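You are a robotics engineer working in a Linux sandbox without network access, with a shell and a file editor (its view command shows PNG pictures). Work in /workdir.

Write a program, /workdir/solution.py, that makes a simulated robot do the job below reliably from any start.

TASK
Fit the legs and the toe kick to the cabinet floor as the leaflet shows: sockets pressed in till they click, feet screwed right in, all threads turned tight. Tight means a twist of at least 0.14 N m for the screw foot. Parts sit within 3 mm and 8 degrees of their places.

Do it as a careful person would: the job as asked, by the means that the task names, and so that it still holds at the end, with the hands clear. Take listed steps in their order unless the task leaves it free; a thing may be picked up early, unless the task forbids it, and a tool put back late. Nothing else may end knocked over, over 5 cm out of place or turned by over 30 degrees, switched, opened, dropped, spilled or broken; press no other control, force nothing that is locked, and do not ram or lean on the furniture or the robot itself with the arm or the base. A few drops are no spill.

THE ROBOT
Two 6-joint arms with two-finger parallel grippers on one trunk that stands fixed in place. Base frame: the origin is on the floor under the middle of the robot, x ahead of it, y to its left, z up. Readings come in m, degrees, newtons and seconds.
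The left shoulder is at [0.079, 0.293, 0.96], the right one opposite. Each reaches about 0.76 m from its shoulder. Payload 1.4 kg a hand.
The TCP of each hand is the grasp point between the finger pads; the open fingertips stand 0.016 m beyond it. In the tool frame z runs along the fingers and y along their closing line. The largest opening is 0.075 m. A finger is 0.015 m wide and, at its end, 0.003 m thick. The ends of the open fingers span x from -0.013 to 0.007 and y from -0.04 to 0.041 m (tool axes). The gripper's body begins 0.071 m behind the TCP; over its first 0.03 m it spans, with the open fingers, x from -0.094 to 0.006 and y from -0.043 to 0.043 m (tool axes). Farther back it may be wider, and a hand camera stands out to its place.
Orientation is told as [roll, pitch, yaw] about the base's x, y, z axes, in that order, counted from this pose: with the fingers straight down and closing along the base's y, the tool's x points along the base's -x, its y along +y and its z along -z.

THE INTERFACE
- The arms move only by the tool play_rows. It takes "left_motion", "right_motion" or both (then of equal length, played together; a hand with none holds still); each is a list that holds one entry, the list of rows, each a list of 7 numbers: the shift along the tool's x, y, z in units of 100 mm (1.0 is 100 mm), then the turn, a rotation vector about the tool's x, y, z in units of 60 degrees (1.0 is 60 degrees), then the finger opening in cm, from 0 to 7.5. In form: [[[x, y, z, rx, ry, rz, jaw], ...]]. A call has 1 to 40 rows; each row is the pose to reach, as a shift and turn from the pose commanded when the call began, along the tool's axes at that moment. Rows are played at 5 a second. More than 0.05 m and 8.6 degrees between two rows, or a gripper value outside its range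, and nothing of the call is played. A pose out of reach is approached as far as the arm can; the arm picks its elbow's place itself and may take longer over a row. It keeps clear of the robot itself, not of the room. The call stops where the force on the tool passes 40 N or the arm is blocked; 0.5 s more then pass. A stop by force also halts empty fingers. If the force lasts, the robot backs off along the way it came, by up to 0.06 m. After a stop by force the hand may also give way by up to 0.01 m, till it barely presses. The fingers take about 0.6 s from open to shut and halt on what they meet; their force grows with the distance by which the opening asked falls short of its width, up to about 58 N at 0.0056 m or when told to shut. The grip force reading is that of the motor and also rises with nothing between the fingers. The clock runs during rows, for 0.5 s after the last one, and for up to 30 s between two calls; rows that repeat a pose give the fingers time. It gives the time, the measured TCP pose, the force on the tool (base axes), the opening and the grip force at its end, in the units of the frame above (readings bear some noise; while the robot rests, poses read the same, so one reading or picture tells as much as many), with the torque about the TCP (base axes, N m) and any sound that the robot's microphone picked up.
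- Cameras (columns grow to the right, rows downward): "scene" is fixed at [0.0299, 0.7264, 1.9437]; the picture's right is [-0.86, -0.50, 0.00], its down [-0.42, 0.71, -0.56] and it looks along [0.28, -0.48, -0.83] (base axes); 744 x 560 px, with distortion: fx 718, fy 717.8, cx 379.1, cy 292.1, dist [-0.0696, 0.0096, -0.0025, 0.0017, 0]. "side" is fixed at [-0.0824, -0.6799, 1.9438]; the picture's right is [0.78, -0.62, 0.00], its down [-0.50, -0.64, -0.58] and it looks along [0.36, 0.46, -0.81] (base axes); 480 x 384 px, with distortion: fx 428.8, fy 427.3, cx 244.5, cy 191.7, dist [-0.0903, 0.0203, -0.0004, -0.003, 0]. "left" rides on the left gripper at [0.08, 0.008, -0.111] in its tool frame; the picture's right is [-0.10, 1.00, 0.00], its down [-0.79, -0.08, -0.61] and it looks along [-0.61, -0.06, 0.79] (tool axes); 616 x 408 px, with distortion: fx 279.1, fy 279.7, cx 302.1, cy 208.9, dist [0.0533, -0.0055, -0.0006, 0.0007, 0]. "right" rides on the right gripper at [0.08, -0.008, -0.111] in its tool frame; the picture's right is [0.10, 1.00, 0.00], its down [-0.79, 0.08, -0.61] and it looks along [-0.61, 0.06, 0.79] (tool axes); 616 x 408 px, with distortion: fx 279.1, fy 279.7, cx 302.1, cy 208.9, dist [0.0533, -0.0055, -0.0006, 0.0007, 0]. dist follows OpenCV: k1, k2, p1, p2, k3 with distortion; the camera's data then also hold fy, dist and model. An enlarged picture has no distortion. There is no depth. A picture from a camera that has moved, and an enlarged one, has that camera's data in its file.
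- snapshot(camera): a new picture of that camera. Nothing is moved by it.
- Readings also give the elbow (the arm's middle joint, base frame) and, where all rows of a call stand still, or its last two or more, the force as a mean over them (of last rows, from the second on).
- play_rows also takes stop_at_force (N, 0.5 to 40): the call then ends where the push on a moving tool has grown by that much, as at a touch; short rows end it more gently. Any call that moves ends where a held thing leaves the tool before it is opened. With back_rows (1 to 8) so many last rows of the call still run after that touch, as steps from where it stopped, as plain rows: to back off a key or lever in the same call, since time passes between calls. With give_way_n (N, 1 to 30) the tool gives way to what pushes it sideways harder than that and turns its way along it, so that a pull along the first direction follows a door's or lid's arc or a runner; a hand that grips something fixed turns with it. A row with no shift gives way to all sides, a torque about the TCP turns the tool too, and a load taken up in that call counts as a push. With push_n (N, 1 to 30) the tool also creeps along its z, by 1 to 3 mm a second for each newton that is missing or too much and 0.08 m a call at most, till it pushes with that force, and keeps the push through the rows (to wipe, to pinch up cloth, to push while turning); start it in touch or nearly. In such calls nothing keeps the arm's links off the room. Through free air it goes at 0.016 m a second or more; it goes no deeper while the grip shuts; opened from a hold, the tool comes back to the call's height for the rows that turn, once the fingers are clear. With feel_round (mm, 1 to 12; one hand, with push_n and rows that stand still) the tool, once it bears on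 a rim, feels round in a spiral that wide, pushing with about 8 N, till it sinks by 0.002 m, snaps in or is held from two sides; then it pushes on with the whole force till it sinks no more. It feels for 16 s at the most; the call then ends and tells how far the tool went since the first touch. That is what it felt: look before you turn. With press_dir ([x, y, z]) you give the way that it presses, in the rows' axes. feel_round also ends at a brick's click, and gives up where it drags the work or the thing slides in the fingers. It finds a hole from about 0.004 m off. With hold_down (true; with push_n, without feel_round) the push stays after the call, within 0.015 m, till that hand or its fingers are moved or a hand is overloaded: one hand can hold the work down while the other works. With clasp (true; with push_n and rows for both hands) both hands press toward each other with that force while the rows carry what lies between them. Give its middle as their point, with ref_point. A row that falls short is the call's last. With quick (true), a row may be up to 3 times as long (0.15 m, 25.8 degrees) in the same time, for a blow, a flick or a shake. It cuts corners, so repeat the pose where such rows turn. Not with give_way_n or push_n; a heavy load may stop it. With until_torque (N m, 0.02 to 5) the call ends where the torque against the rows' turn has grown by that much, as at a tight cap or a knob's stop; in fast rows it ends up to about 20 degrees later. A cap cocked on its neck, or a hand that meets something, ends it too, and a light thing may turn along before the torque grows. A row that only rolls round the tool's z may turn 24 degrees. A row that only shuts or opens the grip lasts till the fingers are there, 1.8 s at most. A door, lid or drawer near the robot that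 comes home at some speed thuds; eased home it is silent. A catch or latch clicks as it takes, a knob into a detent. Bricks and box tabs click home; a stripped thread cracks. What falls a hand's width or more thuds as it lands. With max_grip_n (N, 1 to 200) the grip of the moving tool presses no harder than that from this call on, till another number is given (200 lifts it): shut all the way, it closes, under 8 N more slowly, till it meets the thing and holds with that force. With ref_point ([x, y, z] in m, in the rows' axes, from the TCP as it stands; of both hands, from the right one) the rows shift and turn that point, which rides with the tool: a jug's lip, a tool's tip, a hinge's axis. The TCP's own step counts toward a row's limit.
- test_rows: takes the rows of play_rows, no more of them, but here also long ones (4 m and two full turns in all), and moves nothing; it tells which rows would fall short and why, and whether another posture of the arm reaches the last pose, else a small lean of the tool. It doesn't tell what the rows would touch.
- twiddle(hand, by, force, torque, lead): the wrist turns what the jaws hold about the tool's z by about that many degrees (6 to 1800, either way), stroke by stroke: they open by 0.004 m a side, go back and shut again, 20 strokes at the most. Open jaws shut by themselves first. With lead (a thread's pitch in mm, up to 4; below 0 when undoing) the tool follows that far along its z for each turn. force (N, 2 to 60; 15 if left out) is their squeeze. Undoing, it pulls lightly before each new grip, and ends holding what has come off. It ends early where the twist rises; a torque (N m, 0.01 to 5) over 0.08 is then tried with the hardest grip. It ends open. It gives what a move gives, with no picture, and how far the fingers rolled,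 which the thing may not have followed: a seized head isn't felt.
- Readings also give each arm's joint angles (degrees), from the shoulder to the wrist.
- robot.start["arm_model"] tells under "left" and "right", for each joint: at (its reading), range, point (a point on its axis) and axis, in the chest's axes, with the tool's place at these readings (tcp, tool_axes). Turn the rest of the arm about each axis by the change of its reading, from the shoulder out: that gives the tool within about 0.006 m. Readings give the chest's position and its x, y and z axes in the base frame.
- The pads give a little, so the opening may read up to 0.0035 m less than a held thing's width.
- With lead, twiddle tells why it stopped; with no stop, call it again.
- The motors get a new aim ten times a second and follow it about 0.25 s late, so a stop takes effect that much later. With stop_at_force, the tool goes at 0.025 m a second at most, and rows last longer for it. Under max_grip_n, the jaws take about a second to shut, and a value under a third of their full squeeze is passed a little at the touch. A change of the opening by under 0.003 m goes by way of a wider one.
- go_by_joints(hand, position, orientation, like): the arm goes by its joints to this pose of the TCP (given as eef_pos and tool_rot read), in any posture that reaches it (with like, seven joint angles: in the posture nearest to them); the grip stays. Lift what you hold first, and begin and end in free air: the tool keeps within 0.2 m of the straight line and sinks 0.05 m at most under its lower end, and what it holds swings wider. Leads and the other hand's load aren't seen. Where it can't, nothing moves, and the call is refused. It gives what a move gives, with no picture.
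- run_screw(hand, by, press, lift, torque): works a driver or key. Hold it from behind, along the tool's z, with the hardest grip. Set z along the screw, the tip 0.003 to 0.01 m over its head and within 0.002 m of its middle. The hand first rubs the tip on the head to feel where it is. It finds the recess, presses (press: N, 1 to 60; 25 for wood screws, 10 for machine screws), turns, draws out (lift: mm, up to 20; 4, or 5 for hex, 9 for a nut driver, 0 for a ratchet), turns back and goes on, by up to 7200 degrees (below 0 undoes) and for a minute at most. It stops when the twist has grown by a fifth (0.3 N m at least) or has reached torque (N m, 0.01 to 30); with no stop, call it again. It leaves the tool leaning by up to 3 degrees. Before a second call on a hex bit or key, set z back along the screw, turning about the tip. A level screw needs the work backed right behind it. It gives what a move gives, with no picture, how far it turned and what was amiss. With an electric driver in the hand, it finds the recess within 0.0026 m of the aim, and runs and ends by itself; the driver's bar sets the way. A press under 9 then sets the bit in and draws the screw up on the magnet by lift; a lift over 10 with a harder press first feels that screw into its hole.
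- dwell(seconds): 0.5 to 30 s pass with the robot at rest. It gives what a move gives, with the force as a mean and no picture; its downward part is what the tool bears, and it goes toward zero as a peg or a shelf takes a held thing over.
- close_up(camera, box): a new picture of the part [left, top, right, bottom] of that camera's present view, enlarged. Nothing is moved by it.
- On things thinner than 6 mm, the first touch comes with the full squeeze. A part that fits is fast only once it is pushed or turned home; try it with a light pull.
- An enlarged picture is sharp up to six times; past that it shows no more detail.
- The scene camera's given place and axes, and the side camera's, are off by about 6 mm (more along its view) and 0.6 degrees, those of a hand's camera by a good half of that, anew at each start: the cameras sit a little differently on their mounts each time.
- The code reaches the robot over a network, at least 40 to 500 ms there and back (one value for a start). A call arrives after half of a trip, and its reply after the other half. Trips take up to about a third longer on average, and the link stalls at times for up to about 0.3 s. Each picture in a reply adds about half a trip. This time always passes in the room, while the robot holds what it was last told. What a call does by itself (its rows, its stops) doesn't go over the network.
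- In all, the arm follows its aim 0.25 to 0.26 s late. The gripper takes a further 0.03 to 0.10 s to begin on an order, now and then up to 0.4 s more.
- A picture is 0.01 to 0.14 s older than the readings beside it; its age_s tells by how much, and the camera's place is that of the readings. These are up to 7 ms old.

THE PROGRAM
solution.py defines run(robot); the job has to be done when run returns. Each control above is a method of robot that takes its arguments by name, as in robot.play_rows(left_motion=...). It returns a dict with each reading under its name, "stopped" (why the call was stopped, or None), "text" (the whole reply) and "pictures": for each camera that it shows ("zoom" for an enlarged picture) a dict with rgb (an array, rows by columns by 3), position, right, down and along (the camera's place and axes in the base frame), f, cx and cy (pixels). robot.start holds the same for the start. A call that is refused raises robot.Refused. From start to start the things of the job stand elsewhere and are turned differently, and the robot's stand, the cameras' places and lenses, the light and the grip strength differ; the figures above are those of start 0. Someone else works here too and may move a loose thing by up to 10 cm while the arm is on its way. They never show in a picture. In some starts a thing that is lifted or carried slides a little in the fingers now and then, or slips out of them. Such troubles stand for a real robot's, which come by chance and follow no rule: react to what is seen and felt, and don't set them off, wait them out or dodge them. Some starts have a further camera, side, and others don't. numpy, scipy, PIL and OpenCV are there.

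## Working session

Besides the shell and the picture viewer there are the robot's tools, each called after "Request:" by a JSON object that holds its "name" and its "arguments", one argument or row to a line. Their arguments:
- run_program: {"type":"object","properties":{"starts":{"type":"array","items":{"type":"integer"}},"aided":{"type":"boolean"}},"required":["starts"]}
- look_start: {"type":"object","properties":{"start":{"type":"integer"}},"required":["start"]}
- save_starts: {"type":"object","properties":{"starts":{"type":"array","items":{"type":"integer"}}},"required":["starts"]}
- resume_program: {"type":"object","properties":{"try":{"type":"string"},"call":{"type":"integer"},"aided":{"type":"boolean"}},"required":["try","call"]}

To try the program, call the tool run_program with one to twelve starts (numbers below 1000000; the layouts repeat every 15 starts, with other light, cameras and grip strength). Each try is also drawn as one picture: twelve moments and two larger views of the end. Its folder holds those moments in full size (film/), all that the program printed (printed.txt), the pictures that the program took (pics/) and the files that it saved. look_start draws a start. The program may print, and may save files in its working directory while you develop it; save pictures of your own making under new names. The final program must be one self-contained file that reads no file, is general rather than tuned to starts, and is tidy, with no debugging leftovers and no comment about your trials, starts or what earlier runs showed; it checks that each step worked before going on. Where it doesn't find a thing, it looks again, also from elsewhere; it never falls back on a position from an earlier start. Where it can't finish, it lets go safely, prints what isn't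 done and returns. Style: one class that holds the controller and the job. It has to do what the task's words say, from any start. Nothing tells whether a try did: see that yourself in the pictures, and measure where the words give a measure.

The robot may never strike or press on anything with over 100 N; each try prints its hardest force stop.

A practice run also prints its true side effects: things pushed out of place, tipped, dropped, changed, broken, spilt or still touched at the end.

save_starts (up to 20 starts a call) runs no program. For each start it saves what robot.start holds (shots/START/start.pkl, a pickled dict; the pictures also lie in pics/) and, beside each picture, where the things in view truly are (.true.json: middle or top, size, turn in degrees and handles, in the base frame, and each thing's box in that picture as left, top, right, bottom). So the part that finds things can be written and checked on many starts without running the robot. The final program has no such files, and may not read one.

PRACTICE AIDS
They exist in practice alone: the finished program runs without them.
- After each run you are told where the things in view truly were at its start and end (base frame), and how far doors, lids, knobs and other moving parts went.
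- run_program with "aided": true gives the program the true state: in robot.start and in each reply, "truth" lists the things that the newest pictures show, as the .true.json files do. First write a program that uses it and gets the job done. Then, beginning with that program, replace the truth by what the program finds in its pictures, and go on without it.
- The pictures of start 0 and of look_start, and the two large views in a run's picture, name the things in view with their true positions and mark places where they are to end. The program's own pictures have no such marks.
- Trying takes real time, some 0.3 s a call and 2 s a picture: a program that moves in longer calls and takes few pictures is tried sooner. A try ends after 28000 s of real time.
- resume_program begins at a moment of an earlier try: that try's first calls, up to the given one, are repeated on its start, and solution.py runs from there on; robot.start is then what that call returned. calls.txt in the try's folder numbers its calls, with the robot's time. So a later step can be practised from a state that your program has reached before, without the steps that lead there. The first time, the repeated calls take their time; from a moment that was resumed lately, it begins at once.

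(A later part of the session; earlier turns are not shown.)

```bash
cd /workdir; cat src/j_control.py dev/common.py
```

```text
class CabinetFitter:
    """The controller of both arms, and the job."""

    def __init__(self, robot):
        self.robot = robot
        self.reading = robot.start
        self.sounds = []
        self.lenses = {name: make_view(picture) for name, picture in robot.start["pictures"].items()}
        self.stands = {name: lens.pose for name, lens in self.lenses.items() if name not in HANDS}
        self.arms = [self.make_arm(hand) for hand in HANDS]

    # ------------------------------------------------------------------------------------------ controller

    def make_arm(self, hand):
        links = arm_links(self.reading["arm_model"][hand], np.array(self.reading["chest position"]))
        read = self.read_pose(hand)
        joints = backward(links, read)[0]
        return SimpleNamespace(
            name=hand, links=links, stand=shift(z=-BENCH_HEIGHT), errors=np.zeros(30), sightings=[],
            mount=inverse(read) @ self.lenses[hand].pose, joints=joints, aim=joints, play=np.zeros(6), gap=OPEN,
            load=None)

    def read_pose(self, hand):
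        axes = Rotation.from_euler("xyz", self.reading[f"{hand}_tool_rot"], degrees=True).as_matrix()
        return rigid(axes @ FINGERS_DOWN, self.reading[f"{hand}_eef_pos"])

    def note_joints(self, arm, joints):
        arm.play = np.clip(arm.play + (joints - arm.joints) / (0.15 * DEG), -1, 1)
        arm.joints = joints

    def call(self, control, **arguments):
        self.reading = getattr(self.robot, control)(**arguments)
        for arm in self.arms:
            self.note_joints(arm, backward(arm.links, self.read_pose(arm.name))[0])
        return self.reading["stopped"]

    def pose(self, arm):
        return true_pose(arm, arm.joints, arm.play)

    def width(self, arm):
        return self.reading[f"{arm.name}_finger_gap"]

    def row_lengths(self, arm, path):
        """The steps of a path of joint angles as shares of what one row may take."""
        poses = forward(arm.links, path)
        steps = to_twist(inverse(poses[:-1]) @ poses[1:])
        return np.max([np.linalg.norm(steps[:, :3], axis=1) / (45 * MM), np.linalg.norm(steps[:, 3:], axis=1) / (7.8 * DEG),
                       np.abs(np.diff(path, axis=0)).max(1) / (12 * DEG)], 0)

    def play(self, arm, path, gaps=None, **options):
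        """Plays a path of joint angles, one row each, in as few calls as may be. Tells why it stopped, or None."""
        corners = np.vstack([arm.aim, path])
        parts = np.ceil(self.row_lengths(arm, corners) / 1.04 + 1e-6).astype(int)
        path = np.vstack([np.linspace(a, b, count + 1)[1:] for a, b, count in zip(corners, corners[1:], parts)])
        gaps = np.repeat(np.broadcast_to(arm.gap if gaps is None else gaps, len(parts)), parts)
        for first in range(0, len(path), 40):
            part = slice(first, first + 40)
            twists = to_twist(inverse(forward(arm.links, arm.aim)) @ forward(arm.links, path[part]))
            rows = np.c_[twists[:, :3] * 10, twists[:, 3:] / (60 * DEG), np.clip(gaps[part], 0, OPEN) * 100]
            start = arm.aim
            for joints in path[part]:
                moved = joints - start
                arm.play = np.where(np.abs(moved) > 1.5 * DEG, np.sign(moved), arm.play)
                start = np.where(np.abs(moved) > 1.5 * DEG, joints, start)
            arm.joints = np.where(start == arm.aim, arm.joints, start - arm.play * DEG)
            stopped = self.call("play_rows", **{f"{arm.name}_motion": [rows.round(6).tolist()]}, **options)
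            arm.aim, arm.gap = (arm.joints if stopped else path[part][-1]), gaps[part][-1]
            if stopped:
                return stopped
        return None

    def rows_along(self, arm, corners, speed=1.0):
        """Joint angles, a row apart, along straight lines in joint space from the present aim through the corners."""
        corners = np.vstack([arm.aim, corners])
        fine = np.vstack([np.linspace(a, b, 2 + int(np.abs(b - a).max() / DEG))[1:]
                          for a, b in zip(corners, corners[1:])])
        fine = np.vstack([arm.aim, fine])
        cost = np.r_[0, np.cumsum(self.row_lengths(arm, fine) / speed + 1e-9)]
        count = int(np.ceil(cost[-1] + (1.0 if cost[-1] > 1 else 0)))
        pace = np.ones(count)
        pace[[0, -1]] = 0.5
        marks = np.cumsum(pace) / pace.sum() * cost[-1]
        return np.stack([np.interp(marks, cost, column) for column in fine.T], 1)

    def line_to(self, arm, pose):
        """Joint angles along the straight way of the TCP from where it is aimed to a pose."""
        start = true_pose(arm, arm.aim)
        return joints_for(arm, blend(start, pose, np.linspace(0, 1, 2 + int(apart(start, pose) / (10 * MM)))[1:]))[0]

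    def move(self, arm, pose, speed=1.0, **options):
        return self.play(arm, self.rows_along(arm, self.line_to(arm, pose), speed), **options)

    def settle(self, arm, pose, within=0.6 * MM, tries=4):
        """Works off the joints' friction until the TCP stands at a pose; the aim then counts from there."""
        for _ in range(tries):
            here = self.pose(arm)
            miss = to_twist(inverse(here) @ pose)
            if np.linalg.norm(miss[:3]) < within and np.linalg.norm(miss[3:]) < within * 10:
                break
            step = joints_for(arm, pose)[0] - joints_for(arm, here)[0]
            self.play(arm, [arm.aim + step])

    def leaning(self, arm, force, point, torque=(0.0, 0.0, 0.0)):
        """How far the joints' aim has to lie ahead of them so that the hand bears on a point with this force."""
        lever = point - self.pose(arm)[:3, 3]
        load = np.r_[force @ arm.stand[:3, :3], (torque + np.cross(lever, force)) @ arm.stand[:3, :3]]
        return load @ jacobian(arm.links, arm.joints) / STIFFNESS

    def set_gap(self, arm, gap, force=None):
        options = {} if force is None else {"max_grip_n": force}
        return self.play(arm, [arm.aim], gap, **options)

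    # --------------------------------------------------------------------------------------------- cameras

    def camera_pose(self, name):
        if name in self.stands:
            return self.stands[name]
        arm = self.arms[HANDS.index(name)]
        return self.pose(arm) @ arm.mount @ from_twist(arm.errors[MOUNT])

    def photo(self, name, points=None, margin=0.15):
        """A picture with the best known pose of its camera; enlarged about the points where some are given."""
        lens = self.lenses[name]
        if points is None:
            picture = self.robot.snapshot(camera=name)["pictures"][name]
        else:
            pixels = np.clip(project(lens, points, self.camera_pose(name)), 0, lens.size - 1)
            share = np.clip(((pixels.max(0) - pixels.min(0)) / lens.size).max() * (1 + 2 * margin), 1 / 6, 1)
            half = lens.size * share / 2
            middle = np.clip((pixels.max(0) + pixels.min(0)) / 2, half, lens.size - half)
            box = [int(round(value)) for value in (*(middle - half), *(middle + half))]
            picture = self.robot.close_up(camera=name, box=box)["pictures"]["zoom"]
        view = make_view(picture)
        view.name = name
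        if name in HANDS:
            arm = self.arms[HANDS.index(name)]
            self.note_joints(arm, backward(arm.links, view.pose @ inverse(arm.mount))[0])
            view.hand = SimpleNamespace(joints=arm.joints, play=arm.play, gap=self.width(arm))
            view.tcp = self.pose(arm)
            view.screens = finger_screens(view.tcp, view.hand.gap)
        view.pose = self.camera_pose(name)
        return view

    def learn(self, arm, view, fit):
        """Adds a measured pose of the hand's camera to what is known of the arm's errors."""
        slack = np.diag(np.r_[[0.35 * MM] * 3, [0.07 * DEG] * 3] ** 2)
        weight = np.linalg.cholesky(np.linalg.inv(fit.covariance + slack)).T
        arm.sightings.append((view.hand.joints, view.hand.play, inverse(fit.pose), weight))
        joints, play, seen, weights = (np.array(column) for column in zip(*arm.sightings))

        def misses(scaled):
            errors = scaled * ERROR_SPREAD
            cameras = true_pose(arm, joints, play, errors) @ arm.mount @ from_twist(errors[MOUNT])
            return np.r_[(weights @ to_twist(seen @ cameras)[..., None]).ravel(), scaled]

        fit = least_squares(misses, arm.errors / ERROR_SPREAD, loss="soft_l1", f_scale=2.0, max_nfev=12)
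        arm.errors = fit.x * ERROR_SPREAD

    def sight_holes(self, arm, view):
        """Corrects a hand camera's view, and the arm's errors, by the floor's holes. Tells whether it saw enough."""
        spots = dark_spots(view, view.focal[0] * 8 * MM / max(view.pose[2, 3] - FLOOR_TOP, 0.1))
        fit = None
        if len(arm.sightings) > 2:
            fit = pose_from_holes(view, spots, view.pose, np.r_[[5 * MM] * 3, [1 * DEG] * 3], view.focal[0] * 1.5 * DEG)
        if len(arm.sightings) < 6 and (fit is None or fit.count < 8) and len(spots) >= 8:
            fit = search_holes(view, spots, self.pose(arm))
        if fit is None or fit.count < 6:
            return False
        self.learn(arm, view, fit)
        view.pose = fit.pose
        return True

    def park_joints(self, arm):
        side = np.sign(arm.links.base[1])
        return np.array([side * 62, -12, 112, 70, 0, 0]) * DEG

    def find_floor(self):
        """Finds the cabinet floor in the fixed cameras and refers all cameras and arms to it."""
        found = {}
        for name in self.stands:
            view = self.photo(name)
            spots = on_plane(view.pose, rays(view, dark_spots(view, view.focal[0] * 9 * MM)), BENCH_HEIGHT + FLOOR_TOP)
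            floor = match_pattern(spots[np.hypot(spots[:, 0], spots[:, 1]) < 0.9])
            if floor is not None:
                found[name] = floor @ shift(z=BENCH_HEIGHT)
        floors = list(found.values())
        floor = blend(floors[0], floors[-1], 0.5)
        for arm in self.arms:
            arm.stand = inverse(floor)
        for name in list(self.stands):
            self.stands[name] = inverse(found.get(name, floor)) @ self.stands[name]
            view = self.photo(name, HOLES, 0.3)
            width = view.focal[0] * 8 * MM / np.linalg.norm(view.pose[:3, 3])
            fit = pose_from_holes(view, dark_spots(view, width), view.pose, np.r_[[12 * MM] * 3, [1 * DEG] * 3], 2 * width)
            if fit:
                self.stands[name] = fit.pose

    def calibration_poses(self, arm):
        base = carry(arm.stand, [arm.links.base])[0]
        towards = np.arctan2(-base[1], -base[0])
        for turn, pitch, back, height in ((0, 0, 0.06, 0.20), (-65, 0, 0.05, 0.17), (-30, 22, 0.13, 0.19),
                                          (0, 38, 0.16, 0.17), (30, 22, 0.13, 0.19), (65, 0, 0.05, 0.17),
                                          (10, 8, 0.03, 0.15)):
            yaw = towards + turn * DEG
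            place = np.array([-back * np.cos(yaw), -back * np.sin(yaw), height])
            inward = np.r_[unit(base[:2] - place[:2]), 0]
            poses = tool_pose(place + np.arange(0, 0.25, 0.01)[:, None] * inward, yaw, pitch * DEG)
            fits = joints_for(arm, poses)[1] > 6 * DEG
            if fits.any():
                yield poses[fits.argmax()]

    def calibrate(self, arm):
        views = []
        for pose in self.calibration_poses(arm):
            rows = self.rows_along(arm, [joints_for(arm, pose)[0]])
            self.play(arm, [*rows, rows[-1]])
            view = self.photo(arm.name)
            if self.sight_holes(arm, view):
                views.append(view)
        return views


import pickle, time
np.set_printoptions(precision=4, suppress=True, linewidth=220)
def mmdeg(t): return (np.asarray(t) * np.r_[[1000] * 3, [1 / DEG] * 3]).round(2)
class Dev(CabinetFitter):
    def __init__(s, robot):
        super().__init__(robot); s.views=[]; s.log=[]; s.t0=time.time()
    def photo(s, name, *a, tag=None, **k):
        v=super().photo(name,*a,**k); v.tag=tag; v.time=s.reading['time_s']
        if v.hand: v.tcp=s.pose(s.arms[HANDS.index(name)])
        s.views.append(v); return v
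    def call(s, control, **a):
        r=super().call(control,**a)
        extra=[k for k in s.reading if not k.startswith(('left','right','chest')) and k not in('stopped','text','pictures','time_s','truth','stops so far') and not k.startswith('stopped')]
        if r or extra: print('   !!',s.reading['time_s'],r,{k:s.reading[k] for k in extra})
        return r
    def dump(s, **more):
        pickle.dump(dict(views=s.views,log=s.log,arms=s.arms,stands=s.stands,truth=s.robot.start.get('truth'),**more),open('log.pkl','wb'))
    def go(s, arm, pose, speed=1.0):
        q,room=joints_for(arm,pose)
        if room<0: print('   no room',room/DEG)
        rows=s.rows_along(arm,[q],speed); return s.play(arm,[*rows,rows[-1]])
    def park(s, arm): s.play(arm, s.rows_along(arm,[s.park_joints(arm)]))
    def setup(s, hands=HANDS):
        for arm in s.arms: s.park(arm)
        s.find_floor()
        for arm in s.arms:
            if arm.name in hands:
                s.calibrate(arm); print(arm.name,'zeros',(arm.errors[ZEROS]/DEG).round(2),'sag',(arm.errors[SAG]/DEG).round(2),'play',(arm.errors[PLAY]/DEG).round(2),'stand',mmdeg(arm.errors[STAND]),'mount',mmdeg(arm.errors[MOUNT]))
                if arm.name!=hands[-1]: s.park(arm)
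        print('setup done',s.reading['time_s'],round(time.time()-s.t0))
    def truth(s, name, floor, truth=None):
        """true things in the floor frame"""
        out=[]
        for t in truth or s.robot.start['truth']:
            if t['name']==name: out.append((inverse(floor)@level(*t['centre'],t['yaw']*DEG),t['tilt']))
        return out
    def floor_guess(s):
        g=inverse(s.arms[0].stand)
        if abs(heading(g))>0.5: return level(0.336,-0.357,0.74,-45*DEG)
        return level(round(g[0,3]/0.05)*0.05,round((g[1,3]+0.02)/0.05)*0.05-0.02,0.74)
    def parts(s, name, truth=None):
        out=[]
        for P,t in s.truth(name,s.floor_guess(),truth):
            P=P@shift(z=-dict(socket=18.5,tube=45.5,foot=21,clip=9)[name.split()[-1]]*MM)
            if 'clip' in name: P=P@spin(2,np.pi/2)@shift(x=8*MM)
            if t<5: P[2,3]=0 if P[2,3]<0.003 or 1 else P[2,3]; out.append(P)
        return out
    def base(s,arm): return carry(arm.stand,[arm.links.base])[0]
    def az(s,arm,p): return np.arctan2(*(np.asarray(p)[:2]-s.base(arm)[:2])[::-1])
    def see(s,arm,shape,P,spread,tag=None,extra=(),screens=()):
        v=s.photo(arm.name,np.vstack([carry(P,shape.corners),*extra]),0.15,tag=tag)
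        f=fit_shape([v],shape,P,np.array(spread)*np.r_[[MM]*3,[DEG]*3],screens); v.fits=[(tag,f.pose)]
        print('  see',tag,mmdeg(to_twist(inverse(P)@f.pose)),'score %.2f n %d'%(f.score,f.count)); return f.pose,v
    def state(s,arm,tag,held=np.eye(4),goal=np.eye(4)):
        print('  ',tag,'t%.1f'%s.reading['time_s'],mmdeg(to_twist(inverse(goal)@s.pose(arm)@held)),'F',s.reading[arm.name+'_force'],'T',s.reading[arm.name+'_torque'],'gap',s.width(arm),s.reading[arm.name+'_finger_force'])
    def grab(s,arm,shape,P,G,tag,openw=OPEN,force=200,up=0.06):
        s.go(arm,shift(z=0.14)@P@G); s.set_gap(arm,openw); s.move(arm,shift(z=up)@P@G); s.play(arm,[arm.aim])
        P,v=s.see(arm,shape,P,(6,6,2,.3,.3,3),tag)
        s.move(arm,shift(z=0.01)@P@G,0.6); s.move(arm,P@G,0.3); s.settle(arm,P@G,1*MM,2); s.state(arm,'at grasp',inverse(G),P)
        s.set_gap(arm,0,force); s.state(arm,'shut',inverse(G),P)
        s.move(arm,shift(z=0.06)@P@G,0.6); s.play(arm,[arm.aim])
        Q,v=s.see(arm,shape,s.pose(arm)@inverse(G),(1.5,1.5,1.5,2,2,2),tag+' held')
        return inverse(v.tcp)@Q
    def over(s,arm,shape,H,goal,tag,up=0.02):
        s.move(arm,shift(z=max(0,goal[2,3]+0.07-(s.pose(arm)@H)[2,3]))@s.pose(arm)); s.go(arm,shift(z=0.07)@goal@inverse(H)); s.move(arm,shift(z=up)@goal@inverse(H),0.6); s.play(arm,[arm.aim])
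        v=s.photo(arm.name); b=v.pose; print('  holes',s.sight_holes(arm,v),mmdeg(to_twist(inverse(b)@v.pose)))
        Q,v=s.see(arm,shape,s.pose(arm)@H,(1,1,1,1,1,1),tag+' over',extra=[carry(goal,shape.corners)]); return inverse(v.tcp)@Q
    def miss(s,arm,H,goal): return mmdeg(to_twist(inverse(goal)@s.pose(arm)@H))
    def tap(s,arm,H,goal,off,corr,force=3,lift=0.008):
        Q=lambda z: joints_for(arm,goal@shift(*off,z)@inverse(H))[0]+corr
        s.play(arm,[Q(lift),Q(lift),Q(lift*0.6),Q(0.002)]); a=s.miss(arm,H,goal)
        lean=s.leaning(arm,-UP*force,goal[:3,3]); s.play(arm,[Q(0),Q(-0.002)+lean*0.5,Q(-0.004)+lean]); b=s.miss(arm,H,goal)
        return a,b
    def taps(s,arm,H,goal,offs):
        corr=np.zeros(6)
        for off in offs:
            off=np.array(off)*MM; a,b=s.tap(arm,H,goal,off,corr); print('  tap',off*1000,a[:3],b, s.reading[arm.name+'_force'])
            corr=corr+0.6*(joints_for(arm,goal@shift(*off,0.002)@inverse(H))[0]-joints_for(arm,goal@from_twist(a*np.r_[[MM]*3,[DEG]*3])@inverse(H))[0])
            s.log.append((off,a,b))
        return corr,b
    def press(s,arm,H,goal,forces,point=None):
        for f in forces:
            s.play(arm,[joints_for(arm,goal@inverse(H))[0]+s.leaning(arm,-UP*f,goal[:3,3])]*2); s.state(arm,'press %d'%f,H,goal)
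    def leave(s,arm,w,up=0.07):
        s.play(arm,[arm.joints]*2); s.set_gap(arm,w); s.move(arm,shift(z=up)@s.pose(arm),0.7); s.play(arm,[arm.aim])
    def seek(s,arm,H,goal,sink,radius=1.0,force=3,n=12,first=(6,0)):
        """touch beside the hole for the depth, then tap where the hole most likely is"""
        corr=np.zeros(6); U=np.r_[[MM]*3,[DEG]*3]
        def tap(off,lift=0.008):
            nonlocal corr
            a,b=s.tap(arm,H,goal,off,corr,force,lift); print('  tap',(off*1000).round(1),a[:3],b, s.reading[arm.name+'_force'])
            corr=corr+0.6*(joints_for(arm,goal@shift(*off,0.002)@inverse(H))[0]-joints_for(arm,goal@from_twist(a*U)@inverse(H))[0]); return b
        if first is not None:
            b=tap(np.array(first)*MM); P=s.pose(arm)@H; ray=P[:3,3]+UP*0.025-s.camera_pose(arm.name)[:3,3]
            H=inverse(s.pose(arm))@shift(*(ray/ray[2]*-b[2]*MM))@P
        g=np.stack(np.meshgrid(*[np.arange(-5,5.01,0.25)]*2),-1); p=np.exp(-0.5*(g**2).sum(-1)/1.0)+0.02*np.exp(-0.5*(g**2).sum(-1)/6)
        for k in range(n):
            off=g.reshape(-1,2)[ndimage.gaussian_filter(p,radius/0.25*0.8).argmax()]
            b=tap(off*MM)
            if b[2]<-sink: return H,True
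            p*=1-0.9/(1+np.exp((np.linalg.norm(g-b[:2],axis=-1)-radius)/0.2))
        return H,False
    def best_yaw(s,arm,P,G,period,more=()):
        c=[P@spin(2,k*period) for k in range(int(round(2*np.pi/period)))]
        return min(c,key=lambda Q:abs(wrap(heading(Q@G@spin(1,np.pi))-s.az(arm,P[:3,3]))))
def resumed(robot, run):
    import glob
    L=pickle.load(open(glob.glob(f'/workdir/runs/{run}*/log.pkl')[0],'rb')); n=int(run.split('start')[1])
    now=robot.start; robot.start=pickle.load(open(f'/workdir/shots/{n}/start.pkl','rb'))
    s=Dev(robot); s.arms=L['arms']; s.stands=L['stands']; s.reading=now; robot.start['truth']=L['truth']; return s
```

```bash
cd /workdir; cat dev/e5.py dev/e6.py dev/e7.py; cat tools/world.py tools/dv.py tools/truth.py; ls runs shots | head -120
```

```text
def chain(s):
    s.setup(); L,R=s.arms; arm=R; leg=LEGS[3]
    P=sorted([P for P in s.parts('leg socket') if P[1,3]<0],key=lambda P:-P[1,3])[0]
    G=tool_pose([0,0,34*MM],0,0); P=s.best_yaw(arm,P,G,np.pi/2)
    H=s.grab(arm,SOCKET,P,G,'socket'); goal=level(*leg,FLOOR_TOP,0)
    H=s.over(arm,SOCKET,H,goal,'socket'); H,ok=s.seek(arm,H,goal,0.9)
    if not ok: return
    c=s.pose(arm)@H; s.press(arm,H,level(*c[:2,3],FLOOR_TOP-0.006),(3,6,9,12,16,20,25,30)); print(s.reading['text'][-300:])
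    s.leave(arm,0.06); v=s.photo(arm.name); s.sight_holes(arm,v)
    S,v=s.see(arm,SOCKET,shift(z=-0.009)@goal,(2,2,3,1,1,1),'socket left'); s.park(R)
    arm=L; P=min(s.parts('leg tube'),key=lambda P:abs(P[0,3]-0.14)+abs(P[1,3]-0.22)); G=tool_pose([0,0,72*MM],0,25*DEG)
    P=s.best_yaw(arm,P,G,np.pi/2); H=s.grab(arm,TUBE,P,G,'tube')
    goal=s.best_yaw(arm,level(*leg,FLOOR_TOP+0.028),G,np.pi/2)
    H=s.over(arm,TUBE,H,goal,'tube'); H,ok=s.seek(arm,H,goal,1.0,first=(0,6))
    if not ok: return
    c=s.pose(arm)@H; s.press(arm,H,level(*c[:2,3],goal[2,3]-0.01,heading(goal)),(1,3)); s.press(arm,H,level(*c[:2,3],goal[2,3]-0.02,heading(goal)),(3,6,9,12,16,20,25))
    s.leave(arm,0.06); v=s.photo(arm.name); s.sight_holes(arm,v)
    T,v=s.see(arm,TUBE,shift(z=-0.02)@goal,(1,1,3,1,1,1),'tube left',screens=[(SOCKET,S)]); s.park(L)
    arm=R; P=min(s.parts('toe kick clip'),key=lambda P:P[0,3]); G=tool_pose([0,0,19*MM],wrap(s.az(arm,P[:3,3])-heading(P)),10*DEG); print('clip grasp yaw',heading(G@spin(1,np.pi))/DEG)
    G=tool_pose([0,0,19*MM],np.round(heading(G@spin(1,np.pi))/np.pi)*np.pi,10*DEG)
    H=s.grab(arm,CLIP,P,G,'clip'); goal=level(*leg,FLOOR_TOP+0.028+0.071)
    H=s.over(arm,CLIP,H,goal,'clip'); H,ok=s.seek(arm,H,goal,1.0,first=(0,6))
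    if ok:
        for z in (10,20,35,50,65,71): s.press(arm,H,shift(z=-z*MM)@goal,(2,))
        s.press(arm,H,shift(z=-z*MM)@goal,(5,8)); s.leave(arm,0.06,0.12); s.see(arm,CLIP,shift(z=-0.071)@goal,(1,1,3,1,1,3),'clip left',screens=[(TUBE,T)])
    else: return
    P=min(s.parts('screw foot'),key=lambda P:abs(P[0,3]-0.03)); G=tool_pose([0,0,41*MM],0,0); P=level(*P[:3,3],s.az(arm,P[:3,3]))
    H=s.grab(arm,FOOT,P,G,'foot'); goal=level(*leg,FLOOR_TOP+0.028+0.071,s.az(arm,leg))
    H=s.over(arm,FOOT,H,goal,'foot'); H,ok=s.seek(arm,H,goal,1.0,first=(0,6))
    if not ok: return
    s.press(arm,H,shift(z=-0.008)@goal,(2,4)); s.press(arm,H,shift(z=-0.015)@goal,(2,4))
    s.photo(arm.name,carry(goal,FOOT.corners),tag='foot in')
def kick(s):
    s.setup(); L,R=s.arms; arm=R
    P=s.truth('toe kick',s.floor_guess())[0][0]@spin(2,np.pi/2)@shift(4*MM,0,-50*MM); print('kick',mmdeg(to_twist(P)))
    C=[]
    for side,pitch,tilt in itertools.product((1,-1),range(-50,51,5),range(0,41,2)):
        if pitch<-30: continue
        G=shift(-8*MM,0,88*MM)@spin(1,-tilt*DEG)@tool_pose([0,0,0],side*np.pi/2,pitch*DEG)
        if min(joints_for(arm,shift(z=z)@P@G)[1] for z in (0,0.03))>1*DEG: C.append((tilt+abs(pitch)*0.2,side,pitch,tilt,G))
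    C.sort(key=lambda c:c[0]); print([c[1:4] for c in C[:8]]); G=C[0][4]
    az=s.az(arm,P[:3,3]); look=tool_pose([P[0,3]-0.10*np.cos(az),P[1,3]-0.10*np.sin(az),0.19],az,45*DEG); s.go(arm,look)
    v=s.photo(arm.name,tag='kick wide'); f=fit_shape([v],KICK,P,np.array([4*MM,4*MM,2*MM,.3*DEG,.3*DEG,1*DEG])); print(f.score,mmdeg(to_twist(inverse(P)@f.pose))); v.fits=[('kick',f.pose)]; P=f.pose
    s.go(arm,P@G@shift(z=-0.06)); s.set_gap(arm,0.05); s.move(arm,P@G,0.4); s.settle(arm,P@G,1.5*MM,2); s.state(arm,'at',inverse(G),P)
    def shots(tag):
        for n in s.stands: s.photo(n,carry(P,KICK.corners),tag=tag)
        print(tag,[(t['centre'],t['yaw'],t['tilt']) for t in s.reading['truth'] if t['name']=='toe kick'])
    s.set_gap(arm,0,10); s.state(arm,'shut10',inverse(G),P); shots('shut')
    for z in (10,20,35): s.move(arm,shift(-z*0.2*MM,0,z*MM)@P@G,0.3); s.state(arm,'lift',inverse(G),P)
    shots('lifted'); s.set_gap(arm,0,200); s.state(arm,'shut',inverse(G),P); s.move(arm,shift(-0.05,0,0.07)@P@G,0.4); shots('hard'); s.photo(arm.name,tag='held')
    G0=shift(-8*MM,0,88*MM)@tool_pose([0,0,0],C[0][1]*np.pi/2,C[0][2]*DEG)
    Q=level(-0.115,-0.02,0.07); s.go(arm,Q@G0,0.5); s.state(arm,'front',inverse(G0),Q); s.photo(arm.name,tag='held'); P=Q; shots('front')
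    for place,yaw,pitch in (((-0.02,0.17,0.13),-130,20),((-0.01,0.15,0.09),-150,25),((-0.04,0.2,0.07),-100,35)):
        g=tool_pose(place,yaw*DEG,pitch*DEG)
        if joints_for(L,g)[1]<0: print('no',place); continue
        s.go(L,shift(z=0.1)@g); s.go(L,g); s.photo('left',tag='back'); v=s.photo('left',carry(Q,np.array(list(itertools.product((0,.01),(.09,.15),(-.01,.06))))),tag='channel'); v.fits=[('kick',Q)]; s.go(L,shift(z=0.1)@g)
def run(robot):
    s=Dev(robot)
    try: (chain if [t for t in robot.start['truth'] if t['name']=='toe kick'][0]['centre'][0]<0.55 else kick)(s)
    finally: s.dump()
def run(robot):
    s=resumed(robot,'010_start10'); L,arm=s.arms; goal=level(*LEGS[3],0.1155)
    def look():
        s.photo(arm.name,carry(goal,FOOT.corners),tag='foot')
        f=[t for t in s.reading['truth'] if t['name']=='screw foot' and abs(t['centre'][1]+0.14)<0.02]; return [(t['centre'][2],t['yaw']) for t in f]
    def raw(path,gaps,**o):
        tw=to_twist(inverse(forward(arm.links,arm.aim))@forward(arm.links,np.array(path)))
        r=s.call('play_rows',right_motion=[np.c_[tw[:,:3]*10,tw[:,3:]/(60*DEG),np.broadcast_to(gaps,len(path))*100].round(6).tolist()],**o)
        arm.aim=arm.joints if r else path[-1]; arm.gap=np.ravel(gaps)[-1]
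    try:
        C=level(*LEGS[3],0.111,s.az(arm,LEGS[3])); H=inverse(s.pose(arm))@C
        def at(turn,dz,f=0): return joints_for(arm,C@level(0,0,dz*MM,-turn*DEG)@inverse(H))[0]
        def st(tag): 
            m=s.miss(arm,H,C); print(tag,'t%.1f'%s.reading['time_s'],round(time.time()-s.t0),m[:3],'j6lag %.2f'%((arm.aim-arm.joints)[5]/DEG),'Tz',s.reading['right_torque'][2],'Fz',s.reading['right_force'][2],'gap',s.width(arm),s.reading['right_finger_force']); return m
        s.play(arm,[at(0,0)]*2); s.set_gap(arm,0.072,10); z=0; now=0
        for k in range(16):
            raw([at(t,z) for t in np.linspace(now,-90,2+int((now+90)/18))[1:]]+[at(-90,z)],0.072,quick=True)
            s.set_gap(arm,0); m=st('shut')
            raw([at(t,z-1-(t+90)/120) for t in np.linspace(-90,90,13)[1:]]+[at(90,z-2.5)],0,quick=True); now=90
            m2=st('turned'); z=z-1.5; t=look(); print('   ',t)
            if (arm.aim-arm.joints)[5]>1.6*DEG or k>2 and t and last and t[0][0]<0.86 and abs(wrap(t[0][1]-last[0][1],360))<150: break
            last=t; s.set_gap(arm,0.072)
        s.play(arm,[arm.joints]); s.set_gap(arm,0.072); s.play(arm,[at(t,z) for t in np.linspace(90,0,13)]); s.set_gap(arm,0,200); st('hard')
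        for t in (2,4,6,8,10,13,16,20,25,30):
            s.play(arm,[at(t,z)]*2); st('twist %d turned %.1f'%(t,-s.miss(arm,H,C)[5]))
            if t in (4,10,30): print(look())
    finally: s.dump()
def look_pose(s,arm,target):
    az=s.az(arm,target); best=None
    for dy,pitch,h in itertools.product((0,-20,20),range(-10,41,5),(0.19,0.22,0.25)):
        T=tool_pose([0,0,h],az+dy*DEG,pitch*DEG); cam=T@arm.mount; ray=cam[:3,:3]@np.array([0,-0.3,1]); hit=cam[:3,3]+ray*(cam[2,3]-0.03)/-ray[2]
        T=shift(*(np.array(target)-hit[:2]))@T
        if joints_for(arm,T)[1]<3*DEG or np.linalg.norm(T[:2,3]-s.base(arm)[:2])<0.21: continue
        c=abs(pitch-5)+abs(dy)*0.2-h*150
        if best is None or c<best[0]: best=(c,T)
def survey(s):
    for arm in s.arms: s.park(arm)
    s.find_floor()
    for n in s.stands:
        for y in ((0.1,0.58),(-0.58,-0.1),(-0.25,0.25)):
            s.photo(n,np.array(list(itertools.product((-0.23,0.38),y,(0.03,)))),0.0,tag='tile')
    T=[(x,y*side) for side in (1,-1) for x,y in ((-0.12,0.33),(0.06,0.38),(0.22,0.36),(0.22,0.1))]
    for arm in s.arms:
        s.calibrate(arm)
        for t in T[::-1]:
            if min(s.arms,key=lambda a:np.linalg.norm(s.base(a)[:2]-t)) is not arm: continue
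            g=look_pose(s,arm,t)
            if g is None: print('no look',t); continue
            s.go(arm,g); v=s.photo(arm.name,tag='survey'); b=v.pose
            print(arm.name,t,s.sight_holes(arm,v),mmdeg(to_twist(inverse(b)@v.pose)),(np.abs(arm.aim-arm.joints).max()/DEG).round(1),end=' | ')
        s.park(arm)
    print('\nsurvey done',s.reading['time_s'],round(time.time()-s.t0))
def test(s,arm,pose):
    t=to_twist(inverse(forward(arm.links,arm.aim))@pose)
    return s.robot.test_rows(**{arm.name+'_motion':[[[*(t[:3]*10),*(t[3:]/(60*DEG)),7.5]]]})
def probe(s):
    arm=s.arms[1]; print((arm.links.limits/DEG).round(1).tolist()); s.play(arm,s.rows_along(arm,[backward(arm.links,tool_pose([0.36,-0.3,0.85]))[0]]))
    r=test(s,arm,tool_pose([0.2,-0.3,0.78],0,0.4)); print(r)
    r=test(s,arm,tool_pose([0.8,-0.3,0.78],0,0.9)); print(r['text'])
    r=test(s,arm,tool_pose([0.4,-0.3,0.78],0,0)); print(r['text'])
    for y,z,yaw,pitch in [(-0.3,0.775,0,0),(-0.3,0.775,0,25),(-0.3,0.775,0,45),(-0.15,0.775,0,0),(-0.15,0.775,0,25),(-0.45,0.775,0,0),(-0.45,0.775,0,25),(-0.3,0.775,90,0),(-0.15,0.775,90,0),(-0.3,0.85,0,0),(-0.3,0.85,0,25),(-0.15,0.88,90,0),(-0.3,0.95,0,0)]:
        r=test(s,arm,tool_pose([0.12,y,z],yaw*DEG,pitch*DEG)); s.log.append(((y,z,yaw,pitch),[(x,test(s,arm,tool_pose([x,y,z],yaw*DEG,pitch*DEG))['text']) for x in np.arange(0.14,0.37,0.02)]))
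    for pitch in (45,55): s.log.append((pitch,[(x,backward(arm.links,tool_pose([x,-0.3,0.77],0,pitch*DEG)),test(s,arm,tool_pose([x,-0.3,0.77],0,pitch*DEG))['text']) for x in np.arange(0.72,0.79,0.004)]))
def kick(s):
    L,R=s.arms; arm=R
    P=s.truth('toe kick',s.floor_guess())[0][0]@spin(2,np.pi/2)@shift(4*MM,0,-50*MM); C=[]
    for side,pitch,tilt in itertools.product((1,-1),range(-20,31,5),range(0,41,2)):
        G=shift(-8*MM,0,88*MM)@spin(1,-tilt*DEG)@tool_pose([0,0,0],side*np.pi/2,pitch*DEG)
        if min(joints_for(arm,shift(z=z)@P@G)[1] for z in (0,0.03))>3*DEG: C.append((tilt+abs(pitch)*0.5,side,pitch,tilt,G))
    C.sort(key=lambda c:c[0]); print([c[1:4] for c in C[:4]]); G=C[0][4]
    s.go(arm,look_pose(s,arm,P[:2,3])); v=s.photo(arm.name,tag='kick wide'); f=fit_shape([v],KICK,P,np.array([4*MM,4*MM,2*MM,.3*DEG,.3*DEG,1*DEG])); v.fits=[('kick',f.pose)]; P=f.pose
    s.go(arm,P@G@shift(z=-0.06)); s.set_gap(arm,0.05); s.move(arm,P@G,0.4); s.settle(arm,P@G,1.5*MM,2); s.set_gap(arm,0,200); s.state(arm,'shut',inverse(G),P)
    for z in (10,20,35,70): s.move(arm,shift(-z*0.2*MM,0,z*MM)@P@G,0.3); s.state(arm,'lift',inverse(G),P)
    G0=shift(-8*MM,0,88*MM)@tool_pose([0,0,0],C[0][1]*np.pi/2,C[0][2]*DEG)
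    Q=level(-0.07,-0.08,0.12); s.go(arm,Q@G0,0.5); s.photo(arm.name,tag='held')
    s.go(L,look_pose(s,L,P[:2,3]+[0,0.05])); v=s.photo('left',carry(P,np.array(list(itertools.product((-.04,.04),(-.12,.12),(0,.02))))),tag='stand'); v.fits=[('kick',P)]; s.park(L)
    for yaw in (80,60,100):
        Q=level(-0.03,-0.02,0.13,yaw*DEG)
        if joints_for(arm,Q@G0)[1]>0: break
    s.go(arm,Q@G0,0.5); Q=s.pose(arm)@inverse(G0); print('yaw',yaw)
    for n in s.stands: v=s.photo(n,carry(Q,np.array(list(itertools.product((0,.01),(.09,.15),(-.01,.06))))),tag='channel'); v.fits=[('kick',Q)]
    c=carry(Q,[[0,0.12,0.03]])[0]
    for off,yaw,pitch in (((0.0,0.09,0.07),-90,10),((-0.04,0.09,0.02),-60,40),((0.0,0.06,0.12),-90,-10),((0.02,0.09,-0.04),-90,65)):
        g=tool_pose(c+off,yaw*DEG,pitch*DEG)
        if joints_for(L,g)[1]<0: print('no',off); continue
        s.go(L,shift(y=0.05)@g); s.go(L,g); v=s.photo('left',tag='back'); v.fits=[('kick',Q)]; v=s.photo('left',carry(Q,np.array(list(itertools.product((0,.01),(.09,.15),(-.01,.06))))),tag='channel'); v.fits=[('kick',Q)]
def run(robot):
    s=Dev(robot)
    try:
        survey(s); c=[t for t in robot.start['truth'] if t['name']=='toe kick'][0]['centre']
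        if abs(c[0]-0.607)<0.002: kick(s)
        if abs(c[0]-0.611)<0.002: probe(s)
    finally: s.dump()
import sys,json,glob; sys.path.insert(0,'/workdir/tools')
from truth import *
CENTRES={0:(.45,-.02),1:(.40,-.07),2:(.40,-.12),3:(.40,-.02),4:(.50,-.07),5:(.40,-.07),6:(.40,.03),7:(.339,-.369),8:(.45,.08),9:(.45,-.07),10:(.35,-.02),11:(.40,-.02),12:(.50,-.12),13:(.40,-.02),14:(.45,-.02)}
def world(n):
    s=pickle.load(open(f'/workdir/shots/{n}/start.pkl','rb')); F=level(CENTRES[n][0]-0.003,CENTRES[n][1],0.74,-45*DEG*(n==7))
    f=CabinetFitter(SimpleNamespace(start=s))
    for a in f.arms: a.stand=inverse(F); a.sightings=[0]*9
    T={}
    for fn in glob.glob(f'/workdir/shots/{n}/pics/*.true.json'):
        j=json.load(open(fn)); j=j if isinstance(j,list) else [v for v in j.values() if isinstance(v,list)][0]
        for t in j:
            if t['name'] in NAMES: T[t['name'],tuple(t['centre'])]=t
    things=[]
    for t in T.values():
        k=NAMES[t['name']]; kind=KINDS['toe kick' if k=='kick' else k]; P=inverse(F)@level(*t['centre'],t['yaw']*DEG); tilt=0
        if k=='holder': continue
        if k=='clip': P=P@spin(2,np.pi/2)@shift(x=8*MM)
        if k=='kick': P=P@spin(2,np.pi/2)@shift(x=4*MM)
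        if t['tilt']>5: tilt=90 if k=='tube' else 60; P=P@spin(2,TURN)
        P[2,3]=round(t['foot_top_z'][0]-0.74,3) if not tilt else 0.018*(abs(P[1,3])<0.18 and P[0,3]<0.12)
        things.append(SimpleNamespace(kind=kind,pose=P@resting(kind,tilt),fitted=False,tilt=tilt))
    things+=[SimpleNamespace(kind=KINDS['holder'],pose=shift(0.025,y),fitted=False,tilt=0) for y in(-0.31,0.31)]
    return f,things
TURN=np.pi/2
import sys,pickle; sys.path.insert(0,'/workdir')
from lib import *
from PIL import Image
np.set_printoptions(precision=4,suppress=True,linewidth=200)
def mmdeg(t): return (np.asarray(t) * np.r_[[1000] * 3, [1 / DEG] * 3]).round(2)
def load(run): 
    import glob
    return pickle.load(open(glob.glob(f'/workdir/runs/{run}*/log.pkl')[0],'rb'))
def bright(rgb,g=0.6): return np.ascontiguousarray((255*(rgb/255.)**g).astype(np.uint8))
def line(im,v,P,c=(255,0,0),closed=False):
    cv2.polylines(im,[(project(v,np.asarray(P,float))*8).round().astype(np.int32)],closed,c,1,cv2.LINE_AA,3)
def dots(im,px,c=(255,0,0),r=1):
    for p in px: cv2.circle(im,tuple((p*8).round().astype(int)),int(r*8),c,-1,cv2.LINE_AA,3)
def sheet(ims,nc,fn='/tmp/a.png',scale=1):
    w=max(i.shape[1] for i in ims); h=max(i.shape[0] for i in ims); W=np.zeros((h*((len(ims)+nc-1)//nc),w*nc,3),np.uint8)
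    for n,i in enumerate(ims): W[h*(n//nc):h*(n//nc)+i.shape[0],w*(n%nc):w*(n%nc)+i.shape[1]]=i
    if scale!=1: W=cv2.resize(W,None,fx=scale,fy=scale,interpolation=cv2.INTER_AREA)
    Image.fromarray(W).save(fn)
def wire(im,v,pose,pts,c=(255,0,0)):
    pts=np.array(pts,float); h=ConvexHull(pts); E={}
    for s,n in zip(h.simplices,h.equations):
        for a,b in((0,1),(1,2),(0,2)): E.setdefault(tuple(sorted((s[a],s[b]))),[]).append(n[:3])
    for e,n in E.items():
        if n[0]@n[1]<0.999: line(im,v,carry(pose,pts[list(e)]),c)
def boxpts(x,y,z): return np.array(list(itertools.product(x,y,z)))*MM
def prep(V):
    for v in V: v.blurs={}; v.screens=getattr(v,'screens',[])
    return V
def draw(im,v,shape,pose,c=(255,0,0),screens=(),r=1):
    rows=visible_edges(v,shape,pose,screens); dots(im,project(v,carry(pose,shape.edges[rows,:3])),c,r); return im
def fit_dims(make,dims,groups,spread,fixed=(),iters=6):
    """groups: list of (views,pose); every view gets its own small camera slack"""
    dims=dict(dims); names=[k for k in dims if k not in fixed]
    items=[(v,P.copy()) for V,P in groups for v in V]
    for it in range(iters):
        S=make(**dims); D=[(make(**{**dims,k:dims[k]+1e-3}).edges[:,:3]-S.edges[:,:3])/1e-3 for k in names]
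        A=[];b=[];n=len(items); out=[]
        for i,(v,P) in enumerate(items):
            f=fit_shape([v],S,P,spread if it==0 else spread*0.5); P[:]=f.pose; out.append(round(f.score,2))
            p=edge_profiles(v,S,P,2.5*MM if it<3 else 1.5*MM); o,w=edge_peaks(p); sg=(0.9 if it<2 else 0.5 if it<4 else 0.3)*MM
            bel=w*np.exp(-0.5*(o/sg)**2); bel/=bel.sum(1,keepdims=True)+0.08; W=bel.sum(1); t=(bel*o).sum(1)/(W+1e-9)
            a=np.zeros((len(t),len(names)+6*n)); a[:,:len(names)]=np.stack([(d[p.rows]*p.moves[:,:3]).sum(1) for d in D],1); a[:,len(names)+6*i:len(names)+6*i+6]=p.moves*spread*0.4
            A.append(a*np.sqrt(W)[:,None]/(0.3*MM)); b.append(t*np.sqrt(W)/(0.3*MM))
        A=np.vstack(A); b=np.concatenate(b); H=np.linalg.inv(A.T@A+np.eye(A.shape[1])*np.r_[[0.5]*len(names),[1]*6*n]); x=H@A.T@b
        for k,d in zip(names,x): dims[k]+=d
    print(np.array(out),{k:(round(float(dims[k]),2),round(float(np.sqrt(H[j,j])),2)) for j,k in enumerate(names)})
    return dims,items
import sys; sys.path.insert(0,'/workdir/tools')
from dv import *
RUNS=[f'013_start{n}' for n in (15,16,17,18,19,20,21,22,23,24,27,28)]
NAMES={'leg socket':'socket','leg tube':'tube','screw foot':'foot','toe kick clip':'clip','toe kick':'kick','holder block':'holder'}
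def floor_guess(L):
    g=inverse(L['arms'][0].stand)
    if abs(heading(g))>0.5: return level(0.338,-0.368,0.74,-45*DEG)
    return level(round(g[0,3]/0.05)*0.05-0.003,round((g[1,3]+0.02)/0.05)*0.05-0.02,0.74)
def truths(L,key='truth'):
    F=inverse(floor_guess(L))
    return [(NAMES[t['name']],F@level(*t['centre'],t['yaw']*DEG),t['tilt']) for t in L[key] if t['name'] in NAMES]
runs:
002_start0
003_start8
004_start3
004_start7
004_start8
005_start3
006_start4
007_start3
007_start4
008_start10
009_start10
010_start10
010_start4
011_start10
012_start10
013_start15
013_start16
013_start17
013_start18
013_start19
013_start20
013_start21
013_start22
013_start23
013_start24
013_start27
013_start28
014_start0
014_start1
014_start2

shots:
0
1
10
11
12
13
14
2
3
4
5
6
7
8
9
```

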